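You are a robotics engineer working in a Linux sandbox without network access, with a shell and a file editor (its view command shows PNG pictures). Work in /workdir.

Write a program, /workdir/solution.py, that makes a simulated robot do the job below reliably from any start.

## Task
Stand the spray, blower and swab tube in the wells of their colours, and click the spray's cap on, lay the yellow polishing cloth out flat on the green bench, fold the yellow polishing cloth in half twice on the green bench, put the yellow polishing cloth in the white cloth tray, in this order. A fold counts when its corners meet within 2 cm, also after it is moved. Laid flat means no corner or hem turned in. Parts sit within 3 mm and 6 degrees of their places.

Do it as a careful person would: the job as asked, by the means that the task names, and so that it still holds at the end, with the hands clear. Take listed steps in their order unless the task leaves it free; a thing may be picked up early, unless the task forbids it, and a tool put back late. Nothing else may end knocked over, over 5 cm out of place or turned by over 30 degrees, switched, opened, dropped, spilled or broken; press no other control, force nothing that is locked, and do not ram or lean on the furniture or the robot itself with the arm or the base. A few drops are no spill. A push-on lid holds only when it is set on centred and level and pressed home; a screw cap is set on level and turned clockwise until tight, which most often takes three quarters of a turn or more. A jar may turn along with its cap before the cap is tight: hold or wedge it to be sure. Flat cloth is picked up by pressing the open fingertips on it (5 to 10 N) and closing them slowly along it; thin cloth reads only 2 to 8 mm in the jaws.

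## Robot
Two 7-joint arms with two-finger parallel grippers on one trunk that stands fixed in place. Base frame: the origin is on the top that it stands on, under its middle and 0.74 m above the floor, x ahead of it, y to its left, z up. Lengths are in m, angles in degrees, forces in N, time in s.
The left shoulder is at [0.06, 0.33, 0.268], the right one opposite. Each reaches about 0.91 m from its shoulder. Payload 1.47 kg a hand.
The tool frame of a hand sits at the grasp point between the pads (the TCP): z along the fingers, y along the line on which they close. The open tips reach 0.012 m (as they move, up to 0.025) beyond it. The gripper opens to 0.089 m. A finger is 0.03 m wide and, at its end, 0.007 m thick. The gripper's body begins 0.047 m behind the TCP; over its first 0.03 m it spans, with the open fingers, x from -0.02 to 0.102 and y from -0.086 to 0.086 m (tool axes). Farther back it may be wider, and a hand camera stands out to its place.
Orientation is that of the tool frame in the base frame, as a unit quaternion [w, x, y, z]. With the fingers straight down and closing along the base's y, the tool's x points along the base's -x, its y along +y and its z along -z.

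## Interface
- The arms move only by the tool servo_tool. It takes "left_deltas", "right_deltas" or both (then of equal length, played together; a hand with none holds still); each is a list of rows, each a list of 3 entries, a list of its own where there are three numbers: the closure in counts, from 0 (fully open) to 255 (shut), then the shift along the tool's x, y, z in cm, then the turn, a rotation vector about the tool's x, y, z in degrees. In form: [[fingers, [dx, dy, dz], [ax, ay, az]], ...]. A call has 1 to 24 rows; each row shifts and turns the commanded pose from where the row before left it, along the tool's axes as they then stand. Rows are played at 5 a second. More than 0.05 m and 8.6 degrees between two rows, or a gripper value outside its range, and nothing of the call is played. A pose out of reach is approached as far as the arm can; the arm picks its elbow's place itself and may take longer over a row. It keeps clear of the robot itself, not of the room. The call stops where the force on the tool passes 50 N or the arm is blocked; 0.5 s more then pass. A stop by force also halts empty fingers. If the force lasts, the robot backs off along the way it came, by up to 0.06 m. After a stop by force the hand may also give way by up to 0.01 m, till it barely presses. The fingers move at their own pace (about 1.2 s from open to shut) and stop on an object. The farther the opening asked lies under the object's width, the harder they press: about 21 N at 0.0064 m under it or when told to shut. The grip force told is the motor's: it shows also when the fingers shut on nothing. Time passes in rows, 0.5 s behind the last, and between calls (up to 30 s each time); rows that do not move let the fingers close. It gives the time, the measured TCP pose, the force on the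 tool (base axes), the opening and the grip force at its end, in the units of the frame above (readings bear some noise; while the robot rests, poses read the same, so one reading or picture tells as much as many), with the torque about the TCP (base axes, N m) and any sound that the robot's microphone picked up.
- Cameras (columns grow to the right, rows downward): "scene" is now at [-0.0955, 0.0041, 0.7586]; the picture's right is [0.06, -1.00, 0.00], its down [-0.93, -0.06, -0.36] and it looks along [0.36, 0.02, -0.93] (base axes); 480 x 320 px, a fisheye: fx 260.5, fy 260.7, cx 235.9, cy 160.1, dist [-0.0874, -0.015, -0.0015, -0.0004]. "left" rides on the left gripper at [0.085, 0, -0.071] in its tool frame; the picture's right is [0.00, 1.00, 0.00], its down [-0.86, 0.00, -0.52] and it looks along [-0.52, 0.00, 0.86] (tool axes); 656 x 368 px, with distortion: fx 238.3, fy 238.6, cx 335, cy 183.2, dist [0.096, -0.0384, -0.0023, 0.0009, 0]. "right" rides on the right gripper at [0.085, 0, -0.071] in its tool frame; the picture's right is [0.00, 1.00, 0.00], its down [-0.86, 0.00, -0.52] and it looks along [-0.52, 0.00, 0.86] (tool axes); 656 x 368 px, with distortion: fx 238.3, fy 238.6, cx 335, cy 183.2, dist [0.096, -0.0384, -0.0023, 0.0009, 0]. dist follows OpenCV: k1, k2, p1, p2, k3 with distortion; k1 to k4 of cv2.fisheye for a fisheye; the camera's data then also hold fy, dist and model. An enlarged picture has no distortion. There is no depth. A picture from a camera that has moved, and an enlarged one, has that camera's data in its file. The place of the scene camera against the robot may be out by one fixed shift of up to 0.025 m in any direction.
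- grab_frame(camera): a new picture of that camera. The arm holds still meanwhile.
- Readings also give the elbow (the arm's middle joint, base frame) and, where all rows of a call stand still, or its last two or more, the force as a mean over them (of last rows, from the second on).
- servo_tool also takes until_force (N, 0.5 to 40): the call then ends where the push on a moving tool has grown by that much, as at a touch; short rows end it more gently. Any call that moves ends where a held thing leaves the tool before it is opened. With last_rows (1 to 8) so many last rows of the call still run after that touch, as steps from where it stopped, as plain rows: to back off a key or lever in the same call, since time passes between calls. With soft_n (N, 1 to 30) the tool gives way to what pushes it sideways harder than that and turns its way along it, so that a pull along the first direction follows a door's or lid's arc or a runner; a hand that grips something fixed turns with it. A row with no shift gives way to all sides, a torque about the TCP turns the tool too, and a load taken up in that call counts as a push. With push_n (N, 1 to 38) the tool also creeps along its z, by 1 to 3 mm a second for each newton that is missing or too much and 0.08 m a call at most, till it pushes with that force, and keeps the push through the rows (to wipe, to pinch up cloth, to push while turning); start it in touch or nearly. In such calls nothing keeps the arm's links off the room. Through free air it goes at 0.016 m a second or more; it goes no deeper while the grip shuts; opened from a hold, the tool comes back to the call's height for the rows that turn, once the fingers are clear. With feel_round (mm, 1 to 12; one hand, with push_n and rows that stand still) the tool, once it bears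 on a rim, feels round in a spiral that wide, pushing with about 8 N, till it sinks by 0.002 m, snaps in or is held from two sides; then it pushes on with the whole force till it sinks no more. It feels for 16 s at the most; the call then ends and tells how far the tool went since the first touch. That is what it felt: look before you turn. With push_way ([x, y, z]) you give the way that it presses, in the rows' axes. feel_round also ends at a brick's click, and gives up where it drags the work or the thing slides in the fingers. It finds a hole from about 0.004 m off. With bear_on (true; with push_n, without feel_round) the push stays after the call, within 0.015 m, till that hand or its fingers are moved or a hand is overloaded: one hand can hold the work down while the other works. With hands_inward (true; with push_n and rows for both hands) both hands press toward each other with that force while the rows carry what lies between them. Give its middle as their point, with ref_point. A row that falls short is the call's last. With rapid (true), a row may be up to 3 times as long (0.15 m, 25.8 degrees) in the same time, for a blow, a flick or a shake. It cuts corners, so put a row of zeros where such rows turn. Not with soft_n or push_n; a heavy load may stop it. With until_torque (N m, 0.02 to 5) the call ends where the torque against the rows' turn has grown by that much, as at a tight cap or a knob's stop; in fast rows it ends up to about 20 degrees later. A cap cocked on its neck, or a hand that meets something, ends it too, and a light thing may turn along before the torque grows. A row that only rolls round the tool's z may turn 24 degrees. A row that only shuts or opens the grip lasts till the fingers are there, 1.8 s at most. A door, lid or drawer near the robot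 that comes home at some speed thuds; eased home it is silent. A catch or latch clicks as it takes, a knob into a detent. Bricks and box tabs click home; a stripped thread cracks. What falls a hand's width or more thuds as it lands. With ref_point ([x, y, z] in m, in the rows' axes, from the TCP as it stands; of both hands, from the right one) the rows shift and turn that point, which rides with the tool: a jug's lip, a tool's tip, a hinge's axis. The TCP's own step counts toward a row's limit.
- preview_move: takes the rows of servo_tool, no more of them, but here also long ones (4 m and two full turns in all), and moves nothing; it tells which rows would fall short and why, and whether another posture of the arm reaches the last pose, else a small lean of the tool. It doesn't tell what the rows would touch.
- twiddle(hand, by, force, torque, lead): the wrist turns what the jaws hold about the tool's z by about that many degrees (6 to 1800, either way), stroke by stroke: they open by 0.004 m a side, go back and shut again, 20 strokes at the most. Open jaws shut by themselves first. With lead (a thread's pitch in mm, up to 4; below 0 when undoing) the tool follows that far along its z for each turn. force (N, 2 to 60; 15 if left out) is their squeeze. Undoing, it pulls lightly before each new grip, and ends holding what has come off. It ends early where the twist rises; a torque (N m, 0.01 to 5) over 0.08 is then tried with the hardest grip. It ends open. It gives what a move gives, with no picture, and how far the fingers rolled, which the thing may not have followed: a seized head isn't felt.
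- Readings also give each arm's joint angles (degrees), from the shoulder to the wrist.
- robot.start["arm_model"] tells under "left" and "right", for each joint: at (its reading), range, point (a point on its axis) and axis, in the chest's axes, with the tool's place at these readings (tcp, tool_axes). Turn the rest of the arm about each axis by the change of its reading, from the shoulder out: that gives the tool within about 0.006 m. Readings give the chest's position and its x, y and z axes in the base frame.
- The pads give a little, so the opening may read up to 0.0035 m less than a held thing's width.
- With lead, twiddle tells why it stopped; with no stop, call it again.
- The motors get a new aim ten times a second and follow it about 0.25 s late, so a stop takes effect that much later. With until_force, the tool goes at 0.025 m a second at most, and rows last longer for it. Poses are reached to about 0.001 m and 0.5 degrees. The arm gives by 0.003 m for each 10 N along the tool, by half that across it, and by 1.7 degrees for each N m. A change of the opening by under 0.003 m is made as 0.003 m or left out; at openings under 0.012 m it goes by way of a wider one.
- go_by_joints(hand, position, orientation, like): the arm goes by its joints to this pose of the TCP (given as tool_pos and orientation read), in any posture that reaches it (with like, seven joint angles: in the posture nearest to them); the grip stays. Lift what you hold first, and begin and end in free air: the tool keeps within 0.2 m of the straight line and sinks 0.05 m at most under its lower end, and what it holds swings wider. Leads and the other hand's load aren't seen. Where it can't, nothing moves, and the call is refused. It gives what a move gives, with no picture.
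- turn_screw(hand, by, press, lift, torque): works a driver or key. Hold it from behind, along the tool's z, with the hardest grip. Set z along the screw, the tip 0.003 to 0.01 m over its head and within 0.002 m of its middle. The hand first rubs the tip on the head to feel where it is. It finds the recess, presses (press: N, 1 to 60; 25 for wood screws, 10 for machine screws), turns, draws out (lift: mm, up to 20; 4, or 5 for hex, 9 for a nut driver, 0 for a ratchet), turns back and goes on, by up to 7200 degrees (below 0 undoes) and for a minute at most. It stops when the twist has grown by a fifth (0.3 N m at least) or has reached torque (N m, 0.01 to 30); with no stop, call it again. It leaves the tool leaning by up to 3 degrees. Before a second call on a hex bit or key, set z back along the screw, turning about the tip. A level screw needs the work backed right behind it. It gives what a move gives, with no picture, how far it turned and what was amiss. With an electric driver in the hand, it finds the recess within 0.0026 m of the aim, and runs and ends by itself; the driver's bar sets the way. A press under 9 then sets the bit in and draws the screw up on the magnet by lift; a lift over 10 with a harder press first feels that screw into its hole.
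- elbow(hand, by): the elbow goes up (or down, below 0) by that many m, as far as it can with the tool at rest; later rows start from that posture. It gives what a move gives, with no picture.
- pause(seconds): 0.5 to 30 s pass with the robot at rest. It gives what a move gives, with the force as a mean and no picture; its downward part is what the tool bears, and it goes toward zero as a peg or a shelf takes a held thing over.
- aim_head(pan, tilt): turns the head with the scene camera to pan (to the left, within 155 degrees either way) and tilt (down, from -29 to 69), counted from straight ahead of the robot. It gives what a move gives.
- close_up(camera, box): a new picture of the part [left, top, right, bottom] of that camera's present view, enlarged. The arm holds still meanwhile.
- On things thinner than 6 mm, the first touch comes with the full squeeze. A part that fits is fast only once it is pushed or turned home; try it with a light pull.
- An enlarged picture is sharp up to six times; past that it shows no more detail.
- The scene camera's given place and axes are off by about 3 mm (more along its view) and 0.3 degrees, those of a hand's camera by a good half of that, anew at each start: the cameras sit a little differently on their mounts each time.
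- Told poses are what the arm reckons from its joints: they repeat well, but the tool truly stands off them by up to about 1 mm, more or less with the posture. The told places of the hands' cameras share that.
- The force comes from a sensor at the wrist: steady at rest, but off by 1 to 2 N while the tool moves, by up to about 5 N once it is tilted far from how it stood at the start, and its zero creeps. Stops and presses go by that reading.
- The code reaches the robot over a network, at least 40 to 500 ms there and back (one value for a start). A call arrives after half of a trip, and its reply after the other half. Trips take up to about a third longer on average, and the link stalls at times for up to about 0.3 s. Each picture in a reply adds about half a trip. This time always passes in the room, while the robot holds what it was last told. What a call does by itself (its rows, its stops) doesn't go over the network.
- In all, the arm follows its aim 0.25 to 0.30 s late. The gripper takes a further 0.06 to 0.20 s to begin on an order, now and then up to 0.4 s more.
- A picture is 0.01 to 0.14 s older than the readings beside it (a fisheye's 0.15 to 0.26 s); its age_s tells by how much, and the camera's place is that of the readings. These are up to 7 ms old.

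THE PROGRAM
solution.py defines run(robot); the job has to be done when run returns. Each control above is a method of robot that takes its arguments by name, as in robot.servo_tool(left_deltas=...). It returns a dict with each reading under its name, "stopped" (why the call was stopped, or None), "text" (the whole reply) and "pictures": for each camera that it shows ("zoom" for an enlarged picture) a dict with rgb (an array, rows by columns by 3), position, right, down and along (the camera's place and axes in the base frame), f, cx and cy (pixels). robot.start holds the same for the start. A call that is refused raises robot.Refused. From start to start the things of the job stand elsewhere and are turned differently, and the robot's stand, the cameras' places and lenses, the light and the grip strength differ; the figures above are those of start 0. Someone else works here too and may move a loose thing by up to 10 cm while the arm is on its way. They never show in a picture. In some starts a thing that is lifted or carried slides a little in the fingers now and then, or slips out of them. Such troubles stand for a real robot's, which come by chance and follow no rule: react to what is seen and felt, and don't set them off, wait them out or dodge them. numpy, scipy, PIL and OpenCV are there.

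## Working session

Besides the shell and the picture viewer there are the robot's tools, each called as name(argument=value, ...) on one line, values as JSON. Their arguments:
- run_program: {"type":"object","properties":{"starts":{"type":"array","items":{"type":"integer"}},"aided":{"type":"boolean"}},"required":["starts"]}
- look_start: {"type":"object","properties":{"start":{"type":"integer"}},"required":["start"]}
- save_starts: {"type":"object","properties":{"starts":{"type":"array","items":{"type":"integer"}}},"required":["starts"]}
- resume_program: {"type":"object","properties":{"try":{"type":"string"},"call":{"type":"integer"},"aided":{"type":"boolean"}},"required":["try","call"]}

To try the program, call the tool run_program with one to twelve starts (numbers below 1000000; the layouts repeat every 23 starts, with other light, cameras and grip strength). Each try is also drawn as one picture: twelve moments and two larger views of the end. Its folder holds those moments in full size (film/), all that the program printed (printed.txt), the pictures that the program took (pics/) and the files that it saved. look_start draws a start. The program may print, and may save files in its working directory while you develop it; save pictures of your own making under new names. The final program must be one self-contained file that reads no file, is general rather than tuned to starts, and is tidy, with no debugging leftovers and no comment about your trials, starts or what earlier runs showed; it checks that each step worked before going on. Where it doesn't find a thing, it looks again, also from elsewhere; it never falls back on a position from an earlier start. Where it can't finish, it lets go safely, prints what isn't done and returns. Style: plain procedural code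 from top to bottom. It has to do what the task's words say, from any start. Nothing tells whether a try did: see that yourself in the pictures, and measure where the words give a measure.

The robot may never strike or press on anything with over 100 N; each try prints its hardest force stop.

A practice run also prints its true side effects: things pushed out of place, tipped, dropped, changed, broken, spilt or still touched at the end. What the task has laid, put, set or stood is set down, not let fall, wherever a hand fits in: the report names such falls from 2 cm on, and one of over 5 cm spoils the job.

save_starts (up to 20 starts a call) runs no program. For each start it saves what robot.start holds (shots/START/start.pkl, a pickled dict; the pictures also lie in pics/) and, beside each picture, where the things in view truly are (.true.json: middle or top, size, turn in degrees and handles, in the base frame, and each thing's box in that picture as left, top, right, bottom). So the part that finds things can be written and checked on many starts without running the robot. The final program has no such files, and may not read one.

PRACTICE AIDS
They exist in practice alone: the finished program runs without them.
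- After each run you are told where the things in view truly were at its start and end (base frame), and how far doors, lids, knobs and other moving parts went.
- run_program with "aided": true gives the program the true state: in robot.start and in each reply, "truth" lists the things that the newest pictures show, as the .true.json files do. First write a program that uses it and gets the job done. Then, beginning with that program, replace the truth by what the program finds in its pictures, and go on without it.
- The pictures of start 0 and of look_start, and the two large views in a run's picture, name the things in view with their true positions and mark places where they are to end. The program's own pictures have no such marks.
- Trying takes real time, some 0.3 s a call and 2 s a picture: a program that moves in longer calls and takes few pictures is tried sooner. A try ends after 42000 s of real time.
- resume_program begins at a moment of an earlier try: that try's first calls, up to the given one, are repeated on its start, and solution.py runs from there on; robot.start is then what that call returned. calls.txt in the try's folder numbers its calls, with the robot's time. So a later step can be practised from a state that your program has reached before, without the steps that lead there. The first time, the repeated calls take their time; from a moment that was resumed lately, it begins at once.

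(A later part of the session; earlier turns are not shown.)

```bash
cd /workdir && cut -c1-900 runs/017_start0/log.txt; for s in 1 7 12; do grep -e STOP -e lower_onto -e pick_up -e true runs/017_start$s/log.txt | cut -c1-200; done
```

```text
[15 23s 22r] spot_things ({..}) -> (spray,blower,swab tube,cap)
[15 23s 23r] spot_things ({..}) -> (spray,blower,swab tube,cap)
[15 23s 24r] spot_things ({..}) -> (spray,blower,swab tube,cap)
[15 23s 25r] spot_things ({..}) -> (spray,blower,swab tube,cap)
[15 23s 25r] spot_things ({..}) -> (spray,blower,swab tube,cap)
[15 23s 26r] spot_things ({..}) -> (blower,swab tube)
[17 28s 30r] {'green': array([ 0.2411, -0.076 ,  0.006 ]), 'red': array([ 0.241 , -0.1367,  0.006 ]), 'blue': array([ 0.2411, -0.2005,  0.006 ])} [  0.431   -0.1712 180.1053]
[18 31s 32r] plan_transfer (right,spray) -> (15,-30,15)
[21 34s 36r] spot_things ({..}) -> (spray,cap)
[23 36s 38r] spot_things ({..}) -> (spray,cap)
[27 41s 42r] pick_up (right,spray) -> 15
[27 41s 42r] held right [0.1925, -0.2984, 0.0764] F [0.0, -0.5, -0.3] w 0.0336 21.6 J [13.8, -24.7, 0.4, 167.9, -0.3, 66.5, -0.3]
[27 41s 42r] held ([0.034, 0.0, 0.0689],[-0.5, 0.0, -0.866]) ([0.187, -0.3, 0.055], 0) ([0.1881, -0.2998, -0.0003],[-0.0059, 0.0013, 1.0])
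[32 48s 50r] STOP servo_tool stopped in row 4 (right hand): the force on the tool changed by as much as was asked; the commanded pose now lies on the row's line, as far along as t
[32 48s 50r] lower_onto (right,spray,[0.2411, -0.2005, 0.006],15,0.0395) -> 0.02409
[37 54s 58r] STOP servo_tool stopped in row 7 (right hand): the force on the tool changed by as much as was asked; the commanded pose now lies on the row's line, as far along as t
[37 54s 58r] lower_onto (right,spray,[0.2411, -0.2005, 0.006],15,0.0395) -> -0.001032
[37 54s 58r] put_in_place (right,spray,15) -> True
[37 54s 58r] held ([0.0308, 0.0, 0.0704],[-0.4591, 0.0, -0.8884])
[37 54s 58r] put right [0.2463, -0.1985, 0.0817] F [-0.4, -0.4, -0.3] w 0.0336 21.0 J [20.3, -9.7, 9.1, 153.3, 8.8, 63.1, 8.2]
[40 57s 61r] true ([0.241, -0.2, 0.06], 0) [0.2411, -0.2005, 0.006]
[40 57s 61r] plan_transfer (right,blower) -> (30,0,30)
[43 61s 64r] spot_things ({..}) -> (blower,swab tube,cap)
[45 62s 66r] spot_things ({..}) -> (blower,swab tube,cap)
[49 67s 71r] pick_up (right,blower) -> 30
[49 67s 71r] held right [0.3689, -0.3327, 0.1034] F [0.2, 0.0, 0.0] w 0.0147 21.6 J [0.1, -19.3, -0.6, 159.1, -0.4, 40.3, -30.1]
[49 67s 71r] held ([0.0, 0.0, 0.104],[0.0, 0.0, -1.0]) ([0.369, -0.332, 0.063], 1) ([0.3687, -0.3328, -0.0006],[0.0019, 0.0005, 1.0])
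[55 78s 82r] STOP servo_tool stopped in row 8 (right hand): the force on the tool changed by as much as was asked; the commanded pose now lies on the row's line, as far along as t
[55 78s 82r] lower_onto (right,blower,[0.241, -0.1367, 0.006],30,0.0395) -> -0.002092
[55 78s 82r] put_in_place (right,blower,30) -> True
[55 78s 82r] held ([-0.0013, 0.0, 0.105],[0.0725, 0.0, -0.9974])
[55 78s 82r] put right [0.2358, -0.1397, 0.1087] F [0.0, 0.0, 0.1] w 0.0147 21.1 J [26.3, -39.5, 26.8, 170.4, 22.2, 44.0, 2.0]
[57 81s 85r] STOP servo_tool stopped in row 4 (right hand): the arm was blocked (upper arm on something outside); the commanded pose is now the measured one
[58 81s 86r] true ([0.24, -0.137, 0.068], 0) [0.241, -0.1367, 0.006]
[59 83s 87r] STOP servo_tool stopped in row 5 (right hand): the arm was blocked (upper arm on something outside); the commanded pose is now the measured one
[59 83s 87r] plan_transfer (right,swab tube) -> (45,0,75)
[62 86s 91r] spot_things ({..}) -> (swab tube,cap)
[64 88s 92r] spot_things ({..}) -> (swab tube,cap)
[68 93s 97r] pick_up (right,swab tube) -> 75
[68 93s 97r] held right [0.4411, -0.3221, 0.0797] F [0.2, 0.0, -0.2] w 0.0292 20.8 J [2.1, -1.4, -0.8, 146.3, -0.5, 35.2, -43.6]
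[68 93s 97r] held ([0.0, 0.0, 0.08],[0.0, 0.0, -1.0]) ([0.441, -0.323, 0.045], 0) ([0.441, -0.3227, -0.0003],[0.0014, 0.0071, 1.0])
[74 103s 109r] STOP servo_tool stopped in row 6 (right hand): the force on the tool changed by as much as was asked; the commanded pose now lies on the row's line, as far along as t
[74 103s 109r] lower_onto (right,swab tube,[0.2411, -0.076, 0.006],75,0.0395) -> 0.001712
[74 103s 109r] put_in_place (right,swab tube,75) -> True
[74 103s 109r] held ([-0.0006, 0.0, 0.08],[0.0032, 0.0, -1.0])
[74 103s 109r] put right [0.2413, -0.0753, 0.0877] F [-1.0, 0.4, -0.5] w 0.0292 20.7 J [30.3, -17.3, 26.0, 159.2, 12.9, 37.1, -29.8]
[77 106s 112r] true ([0.24, -0.075, 0.05], 0) [0.2411, -0.076, 0.006]
[77 106s 112r] plan_transfer (right,cap) -> (0,-20,0)
[80 110s 116r] spot_things ({..}) -> (cap)
[82 112s 118r] spot_things ({..}) -> (cap)
[86 117s 122r] pick_up (right,cap) -> 0
[86 117s 122r] held right [0.2529, -0.3086, 0.0338] F [0.2, -0.3, -0.4] w 0.0269 20.8 J [4.0, -12.7, 1.1, 166.6, 2.4, 46.0, 3.0]
[86 117s 122r] held ([0.0082, 0.0, 0.0326],[-0.342, 0.0, -0.9397]) ([0.25, -0.309, 0.015], 0) ([0.2495, -0.3087, 0.0004],[0.0006, 0.0039, 1.0])
[91 125s 133r] STOP servo_tool stopped in row 5 (right hand): the force on the tool changed by as much as was asked; the commanded pose now lies on the row's line, as far along as t
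[91 125s 133r] lower_onto (right,cap,[0.2423, -0.2004, 0.092],0,0.122) -> 0.01095
[95 129s 139r] STOP servo_tool stopped in row 5 (right hand): the force on the tool changed by as much as was asked; the commanded pose now lies on the row's line, as far along as t
[95 129s 139r] lower_onto (right,cap,[0.242, -0.2005, 0.092],0,0.122) -> 0.01036
[99 134s 146r] STOP servo_tool stopped in row 5 (right hand): the force on the tool changed by as much as was asked; the commanded pose now lies on the row's line, as far along as t
[99 134s 146r] lower_onto (right,cap,[0.242, -0.2004, 0.092],0,0.122) -> 0.01176
[100 135s 147r] put_in_place (right,cap,0) -> False
[100 135s 147r] held ([0.0072, 0.0, 0.0333],[-0.2041, 0.0, -0.979])
[100 135s 147r] put right [0.241, -0.2012, 0.1723] F [0.3, -0.2, -0.5] w 0.0269 21.2 J [15.5, -40.7, 13.1, 158.6, 14.1, 72.8, 19.3]
[101 135s 148r] ([0.241, -0.201, 0.154], 6)
[27 44s 43r] pick_up (right,spray) -> 15
[33 55s 54r] STOP servo_tool stopped in row 7 (right hand): the force on the tool changed by as much as was asked; the commanded pose now lies on the row's line, as far along as t
[33 55s 54r] lower_onto (right,spray,[0.2413, -0.1997, 0.006],15,0.0395) -> -0.001052
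[36 58s 57r] true ([0.239, -0.2, 0.06], 0) [0.2413, -0.1997, 0.006]
[45 69s 68r] pick_up (right,blower) -> 60
[46 71s 69r] STOP servo_tool stopped in row 4 (right hand): the held thing left the tool; the commanded pose is now the measured one
[19 34s 32r] pick_up (right,spray) -> 0
[24 42s 41r] STOP servo_tool stopped in row 4 (right hand): the force on the tool changed by as much as was asked; the commanded pose now lies on the row's line, as far along as t
[24 42s 41r] lower_onto (right,spray,[0.191, -0.2989, 0.006],0,0.0395) -> 0.02353
[29 51s 51r] STOP servo_tool stopped in row 7 (right hand): the force on the tool changed by as much as was asked; the commanded pose now lies on the row's line, as far along as t
[29 51s 51r] lower_onto (right,spray,[0.191, -0.2989, 0.006],0,0.0395) -> -0.0002825
[32 54s 54r] true ([0.19, -0.299, 0.06], 0) [0.191, -0.2989, 0.006]
[41 68s 65r] pick_up (right,blower) -> 15
[47 79s 78r] STOP servo_tool stopped in row 4 (right hand): the force on the tool changed by as much as was asked; the commanded pose now lies on the row's line, as far along as t
[47 79s 78r] lower_onto (right,blower,[0.1909, -0.235, 0.006],15,0.0395) -> 0.002699
[50 82s 81r] true ([0.189, -0.237, 0.068], 0) [0.1909, -0.235, 0.006]
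[59 98s 93r] pick_up (right,swab tube) -> 75
[64 108s 106r] STOP servo_tool stopped in row 6 (right hand): the force on the tool changed by as much as was asked; the commanded pose now lies on the row's line, as far along as t
[64 108s 106r] lower_onto (right,swab tube,[0.1908, -0.174, 0.006],75,0.0395) -> 0.01345
[68 114s 113r] STOP servo_tool stopped in row 5 (right hand): the force on the tool changed by as much as was asked; the commanded pose now lies on the row's line, as far along as t
[68 114s 113r] lower_onto (right,swab tube,[0.1908, -0.174, 0.006],75,0.0395) -> 0.01863
[73 121s 122r] STOP servo_tool stopped in row 3 (right hand): the force on the tool changed by as much as was asked; the commanded pose now lies on the row's line, as far along as t
[73 121s 122r] lower_onto (right,swab tube,[0.1908, -0.174, 0.006],75,0.0395) -> 0.005629
```

```bash
cd /workdir; wc -l src/*; cat src/a_core.py
```

```text
  225 src/a_core.py
  161 src/b_vision.py
  189 src/c_bench.py
  220 src/d_items.py
  795 total
"""Racks a spray, a blower and a swab tube, caps the spray, then spreads, folds and stows a cloth.

Lengths are in m and angles in degrees. A pose is a pair (position, rotation matrix) in the base frame.
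"""
import itertools

import cv2
import numpy as np
from scipy import optimize
from scipy.spatial.transform import Rotation

HANDS = ("left", "right")
SIDE = {"left": 1, "right": -1}
UP = np.array([0.0, 0.0, 1.0])
OPEN = 0.0888
FINGER_REACH = 0.0245  # from the TCP to the tips of nearly shut fingers
WALL_X = -0.19
TRAVEL_Z = 0.23        # at this height a hand passes over everything on the bench

state = {}             # the robot, its last readings and what is known of the bench


class Trouble(Exception):
    """A step did not work."""


# ---------------------------------------------------------------- geometry

def vec(*values):
    return np.array(values, float)


def norm(v):
    return np.sqrt(np.square(v).sum(-1))


def unit(v):
    return v / max((v @ v) ** 0.5, 1e-9)


def cross(a, b):
    return vec(a[1] * b[2] - a[2] * b[1], a[2] * b[0] - a[0] * b[2], a[0] * b[1] - a[1] * b[0])


def at_height(point, z):
    return vec(point[0], point[1], z)


def heading(yaw):
    return vec(np.cos(np.radians(yaw)), np.sin(np.radians(yaw)), 0)


def yaw_of(v):
    return np.degrees(np.arctan2(v[1], v[0]))


def wrap(angle):
    return (angle + 180) % 360 - 180


def turn(axis, angle):
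    return cv2.Rodrigues(np.radians(angle) * np.asarray(axis, float))[0]


def angle_about(axis, a, b):
    return np.degrees(np.arctan2(cross(a, b) @ axis, a @ b))


def downward(yaw, tilt=0):
    """Fingers down, the camera on the side of yaw; tilt leans the fingers toward that side."""
    return turn(UP, yaw) @ np.diag([1.0, -1.0, -1.0]) @ turn([0, 1, 0], tilt)


def shifted(pose, shift):
    return pose[0] + shift, pose[1]


def between(a, b, share):
    spin = Rotation.from_matrix(a[1].T @ b[1]).as_rotvec()
    return a[0] + (b[0] - a[0]) * share, a[1] @ cv2.Rodrigues(spin * share)[0]


def turn_between(a, b):
    return np.degrees(np.arccos(np.clip((np.trace(a[1].T @ b[1]) - 1) / 2, -1, 1)))


# ---------------------------------------------------------------- reach and clearance

def shoulder(hand):
    return vec(0.06, 0.33 * SIDE[hand], 0.268)


def posture(hand, pose):
    """Joint angles, elbow and wrist of an easy elbow-up posture for a pose, or None if there is none."""
    upper, fore = 0.2977, 0.3512
    along = pose[1][:, 2]
    knuckle = pose[0] - 0.247 * along - shoulder(hand)
    offset = unit(cross(along, cross(UP, knuckle)))
    for _ in range(12):
        wrist = knuckle - 0.076 * offset
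        out, span = unit(at_height(wrist, 0)), min(max(norm(wrist), 0.1), 0.645)
        lean = np.arctan2(wrist @ out, wrist[2]) - np.arccos((upper**2 + span**2 - fore**2) / (2 * upper * span))
        elbow = upper * (out * np.sin(lean) + UP * np.cos(lean))
        slope = np.arctan2((wrist - elbow) @ out, (wrist - elbow)[2]) + np.radians(12.75)
        forearm = out * np.sin(slope) + UP * np.cos(slope)
        wanted = unit(forearm - (forearm @ along) * along)
        wanted *= np.sign(wanted @ cross(along, cross(UP, out)))
        miss, offset = norm(wanted - offset), unit(offset + 1.5 * wanted)
        if miss < 0.01:
            break
    hinge, mirror, j2 = cross(offset, along), -SIDE[hand], np.degrees(lean) - 10.16
    joints = vec(mirror * yaw_of(out), j2, 0, (np.degrees(slope) - j2) % 360,
                 mirror * angle_about(forearm, cross(UP, out), hinge), angle_about(hinge, forearm, along),
                 mirror * angle_about(along, offset, pose[1][:, 0]))
    easy = (miss < 0.05 and span < 0.635 and abs(joints[0]) < 125 and joints[3] < 177 and abs(joints[4]) < 75
            and -85 < joints[5] < 165 and abs(joints[6]) < 166 and shoulder(hand)[0] + elbow[0] > WALL_X + 0.12)
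    return (joints, shoulder(hand) + elbow, shoulder(hand) + wrist) if easy else None


def hand_spheres(pose, width):
    """Spheres (x, y, z, radius) that cover a hand with this opening."""
    tip = FINGER_REACH - 0.012 * (width / OPEN) ** 3
    spheres = [(0.091, 0, -0.083, 0.023), (0.055, 0, -0.11, 0.012), (-0.045, 0, -0.1, 0.025),
               (0, 0, -0.072, 0.026), (0, 0, -0.17, 0.042), (0, 0, -0.225, 0.048)]
    for s in (-1, 1):
        spheres += [(0, s * 0.027, -0.072, 0.026), (0, s * 0.017, -0.115, 0.037),
                    (0, s * (0.042 + 0.34 * width), -0.056, 0.016), (0, s * (width / 2 + 0.008), -0.025, 0.015)]
        spheres += [(x, s * (width / 2 + 0.005), z, 0.007) for x in (-0.009, 0.009) for z in (tip - 0.006, 0)]
    spheres = np.array(spheres)
    return np.c_[pose[0] + spheres[:, :3] @ pose[1].T, spheres[:, 3]]


def gap_to_posts(spheres, posts):
    """The least gap between spheres and upright cylinders (x, y, radius, top)."""
    posts = np.array(posts, float).reshape(-1, 4)
    aside = norm(spheres[:, None, :2] - posts[:, :2]) - posts[:, 2]
    above = spheres[:, None, 2] - posts[:, 3]
    gaps = np.hypot(np.maximum(aside, 0), np.maximum(above, 0)) - spheres[:, None, 3]
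    return gaps.min(initial=1.0)


def robot_posts():
    return [(0, 0, 0.05, 1.0)] + [(*shoulder(hand)[:2], 0.065, 0.36) for hand in HANDS]


# ---------------------------------------------------------------- moving

def command(name, **arguments):
    robot = state["robot"]
    try:
        reply = getattr(robot, name)(**arguments)
    except robot.Refused as refusal:
        raise Trouble(f"{name} was refused: {refusal}")
    if "left_tool_pos" in reply:
        take_readings(reply)
    return reply


def take_readings(reply):
    state["readings"] = reply
    for hand in HANDS:
        w, x, y, z = reading(hand, "orientation")
        state["pose"][hand] = vec(*reading(hand, "tool_pos")), Rotation.from_quat([x, y, z, w]).as_matrix()


def reading(hand, name):
    return state["readings"][f"{hand}_{name}"]


def pose_of(hand):
    return state["pose"][hand]


def play(paths, **options):
    """Sends the hands through lists of poses, one row each. Returns why they stopped early, or None."""
    rows = {}
    for hand, path in paths.items():
        closure = int(round(255 * (1 - state["opening"][hand] / OPEN)))
        rows[hand] = [[closure, (100 * a[1].T @ (b[0] - a[0])).tolist(),
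                       Rotation.from_matrix(a[1].T @ b[1]).as_rotvec(degrees=True).tolist()]
                      for a, b in zip([pose_of(hand)] + path, path)]
    for first in range(0, len(path), 24):
        part = {f"{hand}_deltas": rows[hand][first:first + 24] for hand in rows}
        stopped = command("servo_tool", **part, **options)["stopped"]
        if stopped:
            return stopped
    return None


def glide(*waypoints, step=0.04, **options):
    """Moves straight through waypoints ({hand: pose}). Returns why it stopped early, or None."""
    last = {hand: pose_of(hand) for hand in waypoints[0]}
    paths = {hand: [] for hand in last}
    for goal in waypoints:
        count = 1 + int(max(max(norm(goal[hand][0] - last[hand][0]) / step,
                                turn_between(last[hand], goal[hand]) / 8) for hand in goal))
        for hand in goal:
            paths[hand] += [between(last[hand], goal[hand], (k + 1) / count) for k in range(count)]
        last = goal
    return play(paths, **options)


def move(*waypoints, step=0.04):
    """Moves straight through waypoints and makes sure that the hands arrived."""
    stopped = glide(*waypoints, step=step)
    if stopped or any(norm(pose_of(hand)[0] - pose[0]) > 0.012 for hand, pose in waypoints[-1].items()):
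        raise Trouble(f"a move fell short ({stopped or 'out of reach'})")


def set_opening(hands, width, **options):
    for hand in hands:
        state["opening"][hand] = width
    return play({hand: [pose_of(hand)] for hand in hands}, **options)


def swing(hand, pose):
    """Takes an empty hand by its joints through free air, into an easy posture."""
    x, y, z, w = Rotation.from_matrix(pose[1]).as_quat().tolist()
    easy = posture(hand, pose)
    if easy is None:
        raise Trouble("a pose is out of easy reach")
    stopped = command("go_by_joints", hand=hand, position=pose[0].tolist(), orientation=[w, x, y, z],
                      like=easy[0].tolist())["stopped"]
    if stopped:
        raise Trouble(f"a move fell short ({stopped})")
```

```bash
cd /workdir; cat src/b_vision.py src/c_bench.py
```

```text
# ---------------------------------------------------------------- seeing

def project(picture, points):
    """Pixel places of points in the base frame."""
    seen = (np.asarray(points) - picture["position"]) @ picture["axes"].T
    depth = np.maximum(seen[..., 2], 1e-3)
    x, y = seen[..., 0] / depth, seen[..., 1] / depth
    k1, k2, p1, p2, k3 = picture["dist"]
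    r2 = np.minimum(x * x + y * y, 3)
    scale = 1 + r2 * (k1 + r2 * (k2 + r2 * k3))
    x, y = x * scale + 2 * p1 * x * y + p2 * (r2 + 2 * x * x), y * scale + 2 * p2 * x * y + p1 * (r2 + 2 * y * y)
    return np.stack([picture["cx"] + picture["f"] * x, picture["cy"] + picture["fy"] * y], -1)


def point_under(picture, pixel, z):
    """The point at height z that a pixel shows."""
    lens = vec([picture["f"], 0, picture["cx"]], [0, picture["fy"], picture["cy"]], [0, 0, 1])
    ray = np.append(cv2.undistortPoints(vec([pixel]), lens, vec(*picture["dist"])).ravel(), 1) @ picture["axes"]
    return picture["position"] + ray * (z - picture["position"][2]) / min(ray[2], -1e-3)


def ramp(values, low, high):
    return np.clip((values - low) / (high - low), 0, 1)


def develop(hand, shot):
    """Adds the corrected camera place and a map of each colour, judged against the bench's green.

    The camera's place is steadier than the tool's readings, so the hand's pose is taken from it."""
    picture = {"fy": shot["f"], "dist": np.zeros(5), **shot, "blurred": {},
               "axes": np.array([shot["right"], shot["down"], shot["along"]])}
    position, axes = pose_of(hand)
    mount = state["mount"].setdefault(hand, dict(
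        picture, position=(shot["position"] - position) @ axes, axes=picture["axes"] @ axes, shift=np.zeros(3)))
    axes = Rotation.from_matrix(picture["axes"].T @ mount["axes"]).as_matrix()
    state["pose"][hand] = shot["position"] - axes @ mount["position"], axes
    picture["position"] = shot["position"] + axes @ mount["shift"]
    picture["smooth"] = cv2.GaussianBlur(np.float32(shot["rgb"]), (0, 0), 0.8)
    r, g, b = cv2.split(picture["smooth"] + 4)
    warm, cold = np.log(r / g), np.log(b / g)
    greenish = (warm > -0.7) & (warm < -0.12) & (cold > -0.35) & (cold < 0.1) & (cold > warm)
    if greenish.mean() > 0.12 or hand not in state["bench_colour"]:
        state["bench_colour"][hand] = [np.median(channel[greenish]) for channel in (warm, cold, g)]
    bench_warm, bench_cold, bench_light = state["bench_colour"][hand]
    warm, cold, light = warm - bench_warm, cold - bench_cold, g / bench_light
    blue = cold - 0.5 * warm
    picture["light"] = light
    picture["colour"] = {
        "red": ramp(warm + np.minimum(cold, 0), 0.4, 0.9),
        "green": ramp(np.minimum(-warm, -cold), 0.04, 0.24),
        "blue": ramp(blue, 0.08, 0.28),
        "navy": ramp(blue, 0.2, 0.5),
        "pale": ramp(blue, 0.15, 0.28) * ramp(-blue, -0.55, -0.42) * ramp(light, 0.7, 0.9),
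        "yellow": ramp(np.minimum(-cold, 2 * warm), 0.1, 0.45),
        "white": ramp(np.minimum(warm, 2 * cold), 0.04, 0.18) * ramp(-np.abs(blue), -0.2, -0.12)
        * ramp(light, 0.8, 1.1),
        "bench": ramp(-np.maximum(np.abs(warm), 2 * np.abs(cold)), -0.22, -0.14) * ramp(light, 0.3, 0.5),
        "dark": ramp(-light, -0.85, -0.4)}
    return picture


def photograph(hand):
    return develop(hand, command("grab_frame", camera=hand)["pictures"][hand])


def close_up(hand, points, margin=12):
    """An enlarged picture of these points, taken by a hand's camera."""
    position, axes = pose_of(hand)
    mount = state["mount"][hand]
    pixels = project(dict(mount, position=position + axes @ mount["position"], axes=mount["axes"] @ axes.T),
                     np.reshape(points, (-1, 3)))
    size = vec(*mount["rgb"].shape[1::-1])
    half = size / 2 * np.clip(((np.ptp(pixels, axis=0) + 2 * margin) / size).max(), 0.25, 1)
    middle = np.clip((pixels.min(0) + pixels.max(0)) / 2, half, size - half)
    box = [int(edge) for edge in (*(middle - half), *(middle + half))]
    return develop(hand, command("close_up", camera=hand, box=box)["pictures"]["zoom"])


def sample(image, pixels):
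    pixels = np.float32(pixels)
    return cv2.remap(image, pixels.reshape(-1, pixels.shape[-2], 2), None, cv2.INTER_LINEAR)


def outline(picture, points, count=96):
    """Spots along the outline of a convex body in a picture, their outward normals, and its length."""
    hull = cv2.convexHull(np.float32(project(picture, points)))[:, 0]
    edges = np.roll(hull, -1, 0) - hull
    ends = np.cumsum(norm(edges) + 1e-6)
    marks = (np.arange(count) + 0.5) / count * ends[-1]
    index = np.searchsorted(ends, marks)
    ways = edges[index] / (norm(edges[index])[:, None] + 1e-6)
    return hull[index] + edges[index] - ways * (ends[index] - marks)[:, None], ways[:, ::-1] * [1, -1], ends[-1]


def contrast(picture, parts, gap, crisp=False):
    """How much of the outlines of coloured parts (colour, points) lies on that colour's border: 0 to 1.

    With crisp, a spot counts most where it lies on the very middle of the picture's edge."""
    total = length = 0
    for colour, points in parts:
        if (colour, gap) not in picture["blurred"]:
            picture["blurred"][colour, gap] = cv2.GaussianBlur(picture["colour"][colour], (0, 0), gap / 2)
        spots, outward, size = outline(picture, points)
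        inside, outside = sample(picture["blurred"][colour, gap], [spots - gap * outward, spots + gap * outward])
        worth = inside - outside
        if crisp:
            a, b, c, d = sample(picture["smooth"], [spots + k * outward for k in (-3.5, -0.8, 0.8, 3.5)])
            worth = np.maximum(worth, 0) * norm(b - c) / (norm(a - d) + 12)
        total, length = total + worth.mean() * size, length + size
    return total / length


def fit(picture, model, guess, reach):
    """Adjusts the parameters of model(parameters), starting about reach around a guess.

    Returns the score and the parameters."""
    best, reach = np.array(guess, float), np.array(reach)
    pixels = reach[0] * picture["f"] / norm(model(best)[0][1].mean(0) - picture["position"])
    for gap, crisp in ((np.clip(round(pixels), 2, 16), False), (np.clip(round(pixels / 3), 2, 5), False), (3, True)):
        steps = reach * (0.7 if crisp else gap) / pixels
        best = best + steps * optimize.minimize(
            lambda v: -contrast(picture, model(best + v * steps), gap, crisp), np.zeros(len(best)),
            method="Nelder-Mead", options=dict(initial_simplex=np.eye(len(best) + 1, len(best), -1),
                                               xatol=0.06, fatol=1, maxfev=150)).x
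    return contrast(picture, model(best), 2), best


def blobs(picture, colour, least=12):
    """The middles of the largest patches of a colour."""
    patches = cv2.morphologyEx(np.uint8(picture["colour"][colour] > 0.5), cv2.MORPH_OPEN, np.ones((3, 3)))
    _, _, stats, middles = cv2.connectedComponentsWithStats(patches)
    areas = stats[1:, cv2.CC_STAT_AREA]
    return [middles[1 + k] for k in np.argsort(-areas)[:6] if areas[k] >= least]


def blank(picture, parts):
    """A copy of a picture without the colours of these parts."""
    colours = dict(picture["colour"])
    for colour, points in parts:
        cover = np.ones_like(colours[colour])
        cv2.fillConvexPoly(cover, cv2.convexHull(np.int32(np.clip(project(picture, points), -5000, 5000))), 0)
        for name in ("blue", "navy", "pale") if colour in ("blue", "navy") else (colour,):
            colours[name] = colours[name] * cv2.erode(cover, np.ones((5, 5)))
    return dict(picture, colour=colours, blurred={})


def fingertips(pose):
    corners = [itertools.product((-0.0138, 0.0162), (s * 0.0444, s * 0.0514), (-0.007, 0.0103)) for s in (-1, 1)]
    return [("dark", pose[0] + vec(*box) @ pose[1].T) for box in corners]


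def calibrate_camera(hand):
    """Finds how a hand's camera truly sits, from where it sees the open fingertips."""
    photograph(hand)
    picture = close_up(hand, [points for _, points in fingertips(pose_of(hand))])
    pose = pose_of(hand)
    score, shift = fit(picture, lambda v: fingertips(shifted(pose, -pose[1] @ v)), np.zeros(3), [0.002] * 3)
    if score > 0.25 and norm(shift) < 0.008:
        state["mount"][hand]["shift"] += shift


# ---------------------------------------------------------------- the things on the bench

# Each thing is round: its coloured bands and its bulk are lists of (height, radius). The middle of the pads
# takes it at the height "grip", where it is "width" thick. A thing's place is a pair (foot, axis).
THINGS = {
    "spray": dict(colour="pale", radius=0.017, height=0.11, grip=0.068, width=0.0335, bands=[
        ("blue", [(0, 0.0168), (0.0145, 0.0168)]), ("blue", [(0.0563, 0.0173), (0.079, 0.0168), (0.086, 0.008)])],
        bulk=[(0.086, 0.017), (0.116, 0.0135)]),
    "blower": dict(colour="red", radius=0.023, height=0.125, grip=0.094, width=0.014, bands=[
        ("red", [(0, 0.023), (0.0432, 0.023), (0.075, 0.007)])],
        bulk=[(0.055, 0.023), (0.075, 0.016), (0.125, 0.007)]),
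    "swab tube": dict(colour="green", radius=0.0145, height=0.09, grip=0.07, width=0.029, bands=[
        ("green", [(0, 0.0138), (0.0325, 0.0138)]), ("green", [(0.07, 0.0138), (0.08, 0.0145), (0.09, 0.0145)])],
        bulk=[(0.09, 0.015)]),
    "cap": dict(colour="navy", radius=0.0135, height=0.03, grip=0.024, width=0.0266, bands=[
        ("navy", [(0, 0.0133), (0.0285, 0.0133)])],
        bulk=[(0.03, 0.0135)])}
WELL_OF = {"spray": "blue", "blower": "red", "swab tube": "green"}
WELL_RADIUS = {"green": 0.0187, "red": 0.0278, "blue": 0.0217}
WELL_FLOOR, WELL_RIM = 0.006, 0.0335
TRAY_HALF, TRAY_FLOOR, TRAY_RIM = vec(0.12, 0.10, 0), 0.004, 0.025
CIRCLE = np.array([heading(angle)[:2] for angle in range(0, 360, 12)])


def round_parts(bands, foot, axis=UP):
    a = unit(cross(axis, [0.3, 0.5, 0.01]))
    ring = CIRCLE @ [a, cross(axis, a)]
    return [(colour, np.vstack([foot + height * axis + radius * ring for height, radius in profile]))
            for colour, profile in bands]


def thing_parts(name, foot, axis=UP):
    return round_parts(THINGS[name]["bands"], foot, axis)


def well_parts(colour, middle):
    radius = WELL_RADIUS[colour]
    return round_parts([(colour, [(WELL_FLOOR, radius), (WELL_RIM, radius)])], at_height(middle, 0))


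def tray_parts(x, y, yaw):
    corners = vec(*itertools.product((-1, 1), (-1, 1), (0,))) * TRAY_HALF @ turn(UP, yaw).T + [x, y, 0]
    return [("white", np.vstack([corners + 0.002 * UP, corners + TRAY_RIM * UP]))]


def in_work_area(point):
    return WALL_X < point[0] < 0.75 and abs(point[1]) < 0.6


def find_wells(picture):
    """The middles of the rack's wells by colour, or None: three rings in a close row."""
    rings = {colour: [] for colour in WELL_RADIUS}
    for colour, found in rings.items():
        for pixel in blobs(picture, colour):
            guess = point_under(picture, pixel, 0.02)
            if in_work_area(guess):
                found.append(fit(picture, lambda v: well_parts(colour, v), guess[:2], [0.008] * 2))
    for trio in sorted(itertools.product(*rings.values()), key=lambda trio: -sum(score for score, _ in trio)):
        gaps = sorted(norm(a[1] - b[1]) for a, b in itertools.combinations(trio, 2))
        if min(score for score, _ in trio) > 0.5 and gaps[1] < 0.075 and gaps[0] + gaps[1] - gaps[2] < 0.003:
            return {colour: at_height(middle, WELL_FLOOR) for colour, (_, middle) in zip(rings, trio)}
    return None


def find_tray(picture):
    """The tray's (x, y, yaw), or None."""
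    fits = [fit(picture, lambda v: tray_parts(*v), [*guess[:2], yaw], [0.02, 0.02, 8])
            for guess in (point_under(picture, pixel, 0.015) for pixel in blobs(picture, "white", 3000))
            if in_work_area(guess) for yaw in (0, 45, 90, 135)]
    score, place = max(fits, key=lambda found: found[0], default=(0, None))
    return place if score > 0.6 else None


def without_others(picture, name):
    """A picture without the wells and the other things whose colour could be taken for this one's."""
    parts = [part for colour, middle in state["wells"].items() for part in well_parts(colour, middle)]
    if name == "cap" and "spray" in state["things"]:
        parts += thing_parts("spray", *state["things"]["spray"])
    return blank(picture, parts)


def floor_at(point):
    """The height of what a loose thing rests on there."""
    x, y, yaw = state["tray"]
    if any(norm((point - middle)[:2]) < 0.03 for middle in state["wells"].values()):
        return WELL_FLOOR
    inside = np.all(np.abs((point - [x, y, 0]) @ turn(UP, yaw))[:2] < TRAY_HALF[:2])
    return TRAY_FLOOR if inside else 0.0


def fit_standing(picture, name, guess, reach=0.008):
    z = floor_at(guess)
    score, found = fit(picture, lambda v: thing_parts(name, at_height(v, z)), guess[:2], [reach] * 2)
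    return score, (at_height(found, z), UP)


def fit_lying(picture, name, middle, yaw, reach=0.008):
    thing = THINGS[name]

    def place(v):
        centre = at_height(v, floor_at(middle) + thing["radius"])
        return centre - heading(v[2]) * thing["height"] / 2, heading(v[2])
    score, found = fit(picture, lambda v: thing_parts(name, *place(v)), [*middle[:2], yaw], [reach, reach, 15])
    return score, place(found)


def find_thing(picture, name):
    """The score and the place of a loose thing's best match in a picture, standing or lying."""
    thing, picture = THINGS[name], without_others(picture, name)
    spots = [(pixel, (profile[0][0] + profile[-1][0]) / 2)
             for pixel in blobs(picture, thing["colour"]) for _, profile in thing["bands"]]
    guesses = [point_under(picture, pixel, height) for pixel, height in spots]
    fits = [fit_standing(picture, name, guess) for guess in guesses if in_work_area(guess)]
    best = max(fits, key=lambda found: found[0], default=(0, None))
    if best[0] < 0.6:
        guesses = [(point_under(picture, pixel, thing["radius"]) + heading(yaw) * (thing["height"] / 2 - height), yaw)
                   for pixel, height in spots for yaw in range(0, 360, 20)]
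        guesses = [(middle, yaw) for middle, yaw in guesses if in_work_area(middle)]
        guesses.sort(key=lambda guess: -contrast(picture, thing_parts(
            name, guess[0] - heading(guess[1]) * thing["height"] / 2, heading(guess[1])), 4))
        fits = [fit_lying(picture, name, *guess) for guess in guesses[:4]]
        best = max([best] + [(score - 0.08, place) for score, place in fits], key=lambda found: found[0])
    return best


def spot_things(picture):
    """Notes the place of each loose thing that a picture shows, and returns their names."""
    seen = []
    for name in THINGS:
        if name not in state["done"]:
            score, place = find_thing(picture, name)
            if score > 0.3:
                state["things"][name] = place
                seen.append(name)
    return seen


def rack_lookouts():
    return [(vec(0.38, -0.20, 0.26), downward(0, -10)), (vec(0.40, -0.30, 0.33), downward(90, 15)),
            (vec(0.52, -0.36, 0.28), downward(-5, 5)), (vec(0.27, -0.16, 0.26), downward(50, -12)),
            (vec(0.30, -0.50, 0.26), downward(-50, -15)), (vec(0.40, 0.05, 0.33), downward(20, 10))]


def survey_bench():
    """Looks from one place after another until the rack, the tray and the loose things are found."""
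    pictures = []
    for lookout in rack_lookouts():
        swing("right", lookout)
        if not pictures:
            calibrate_camera("right")
        pictures.append(photograph("right"))
        state["wells"] = state["wells"] or find_wells(pictures[-1])
        if state["tray"] is None:
            state["tray"] = find_tray(pictures[-1])
        if state["wells"] and state["tray"] is not None:
            while pictures[1:]:
                spot_things(pictures.pop(0))
            spot_things(pictures[0])
            if len(state["things"]) == len(THINGS):
                return
    if not state["wells"] or state["tray"] is None:
        raise Trouble("the rack or the tray was not found")


def search_for(name):
    for lookout in rack_lookouts():
        swing("right", lookout)
        if name in spot_things(photograph("right")):
            return
    raise Trouble(f"the {name} was not found")


def bench_posts(but=None):
    """Upright cylinders (x, y, radius, top) that cover what stands on the bench."""
    posts = robot_posts() + [(*middle[:2], WELL_RADIUS[colour], WELL_RIM) for colour, middle in state["wells"].items()]
    x, y, yaw = state["tray"]
    rim = [TRAY_HALF * [a, b, 0] for a in np.linspace(-1, 1, 21) for b in np.linspace(-1, 1, 17)
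           if 1 in (abs(a), abs(b))]
    posts += [(*(turn(UP, yaw) @ point + [x, y, 0])[:2], 0.003, TRAY_RIM) for point in rim]
    for name, (foot, axis) in state["things"].items():
        thing = THINGS[name]
        if name != but and axis[2] > 0.5:
            posts += [(*foot[:2], radius, foot[2] + top) for top, radius in thing["bulk"]]
        elif name != but:
            posts += [(*(foot + share * thing["height"] * axis)[:2], thing["radius"], foot[2] + thing["radius"])
                      for share in (0.1, 0.3, 0.5, 0.7, 0.9)]
    return np.array(posts)
```

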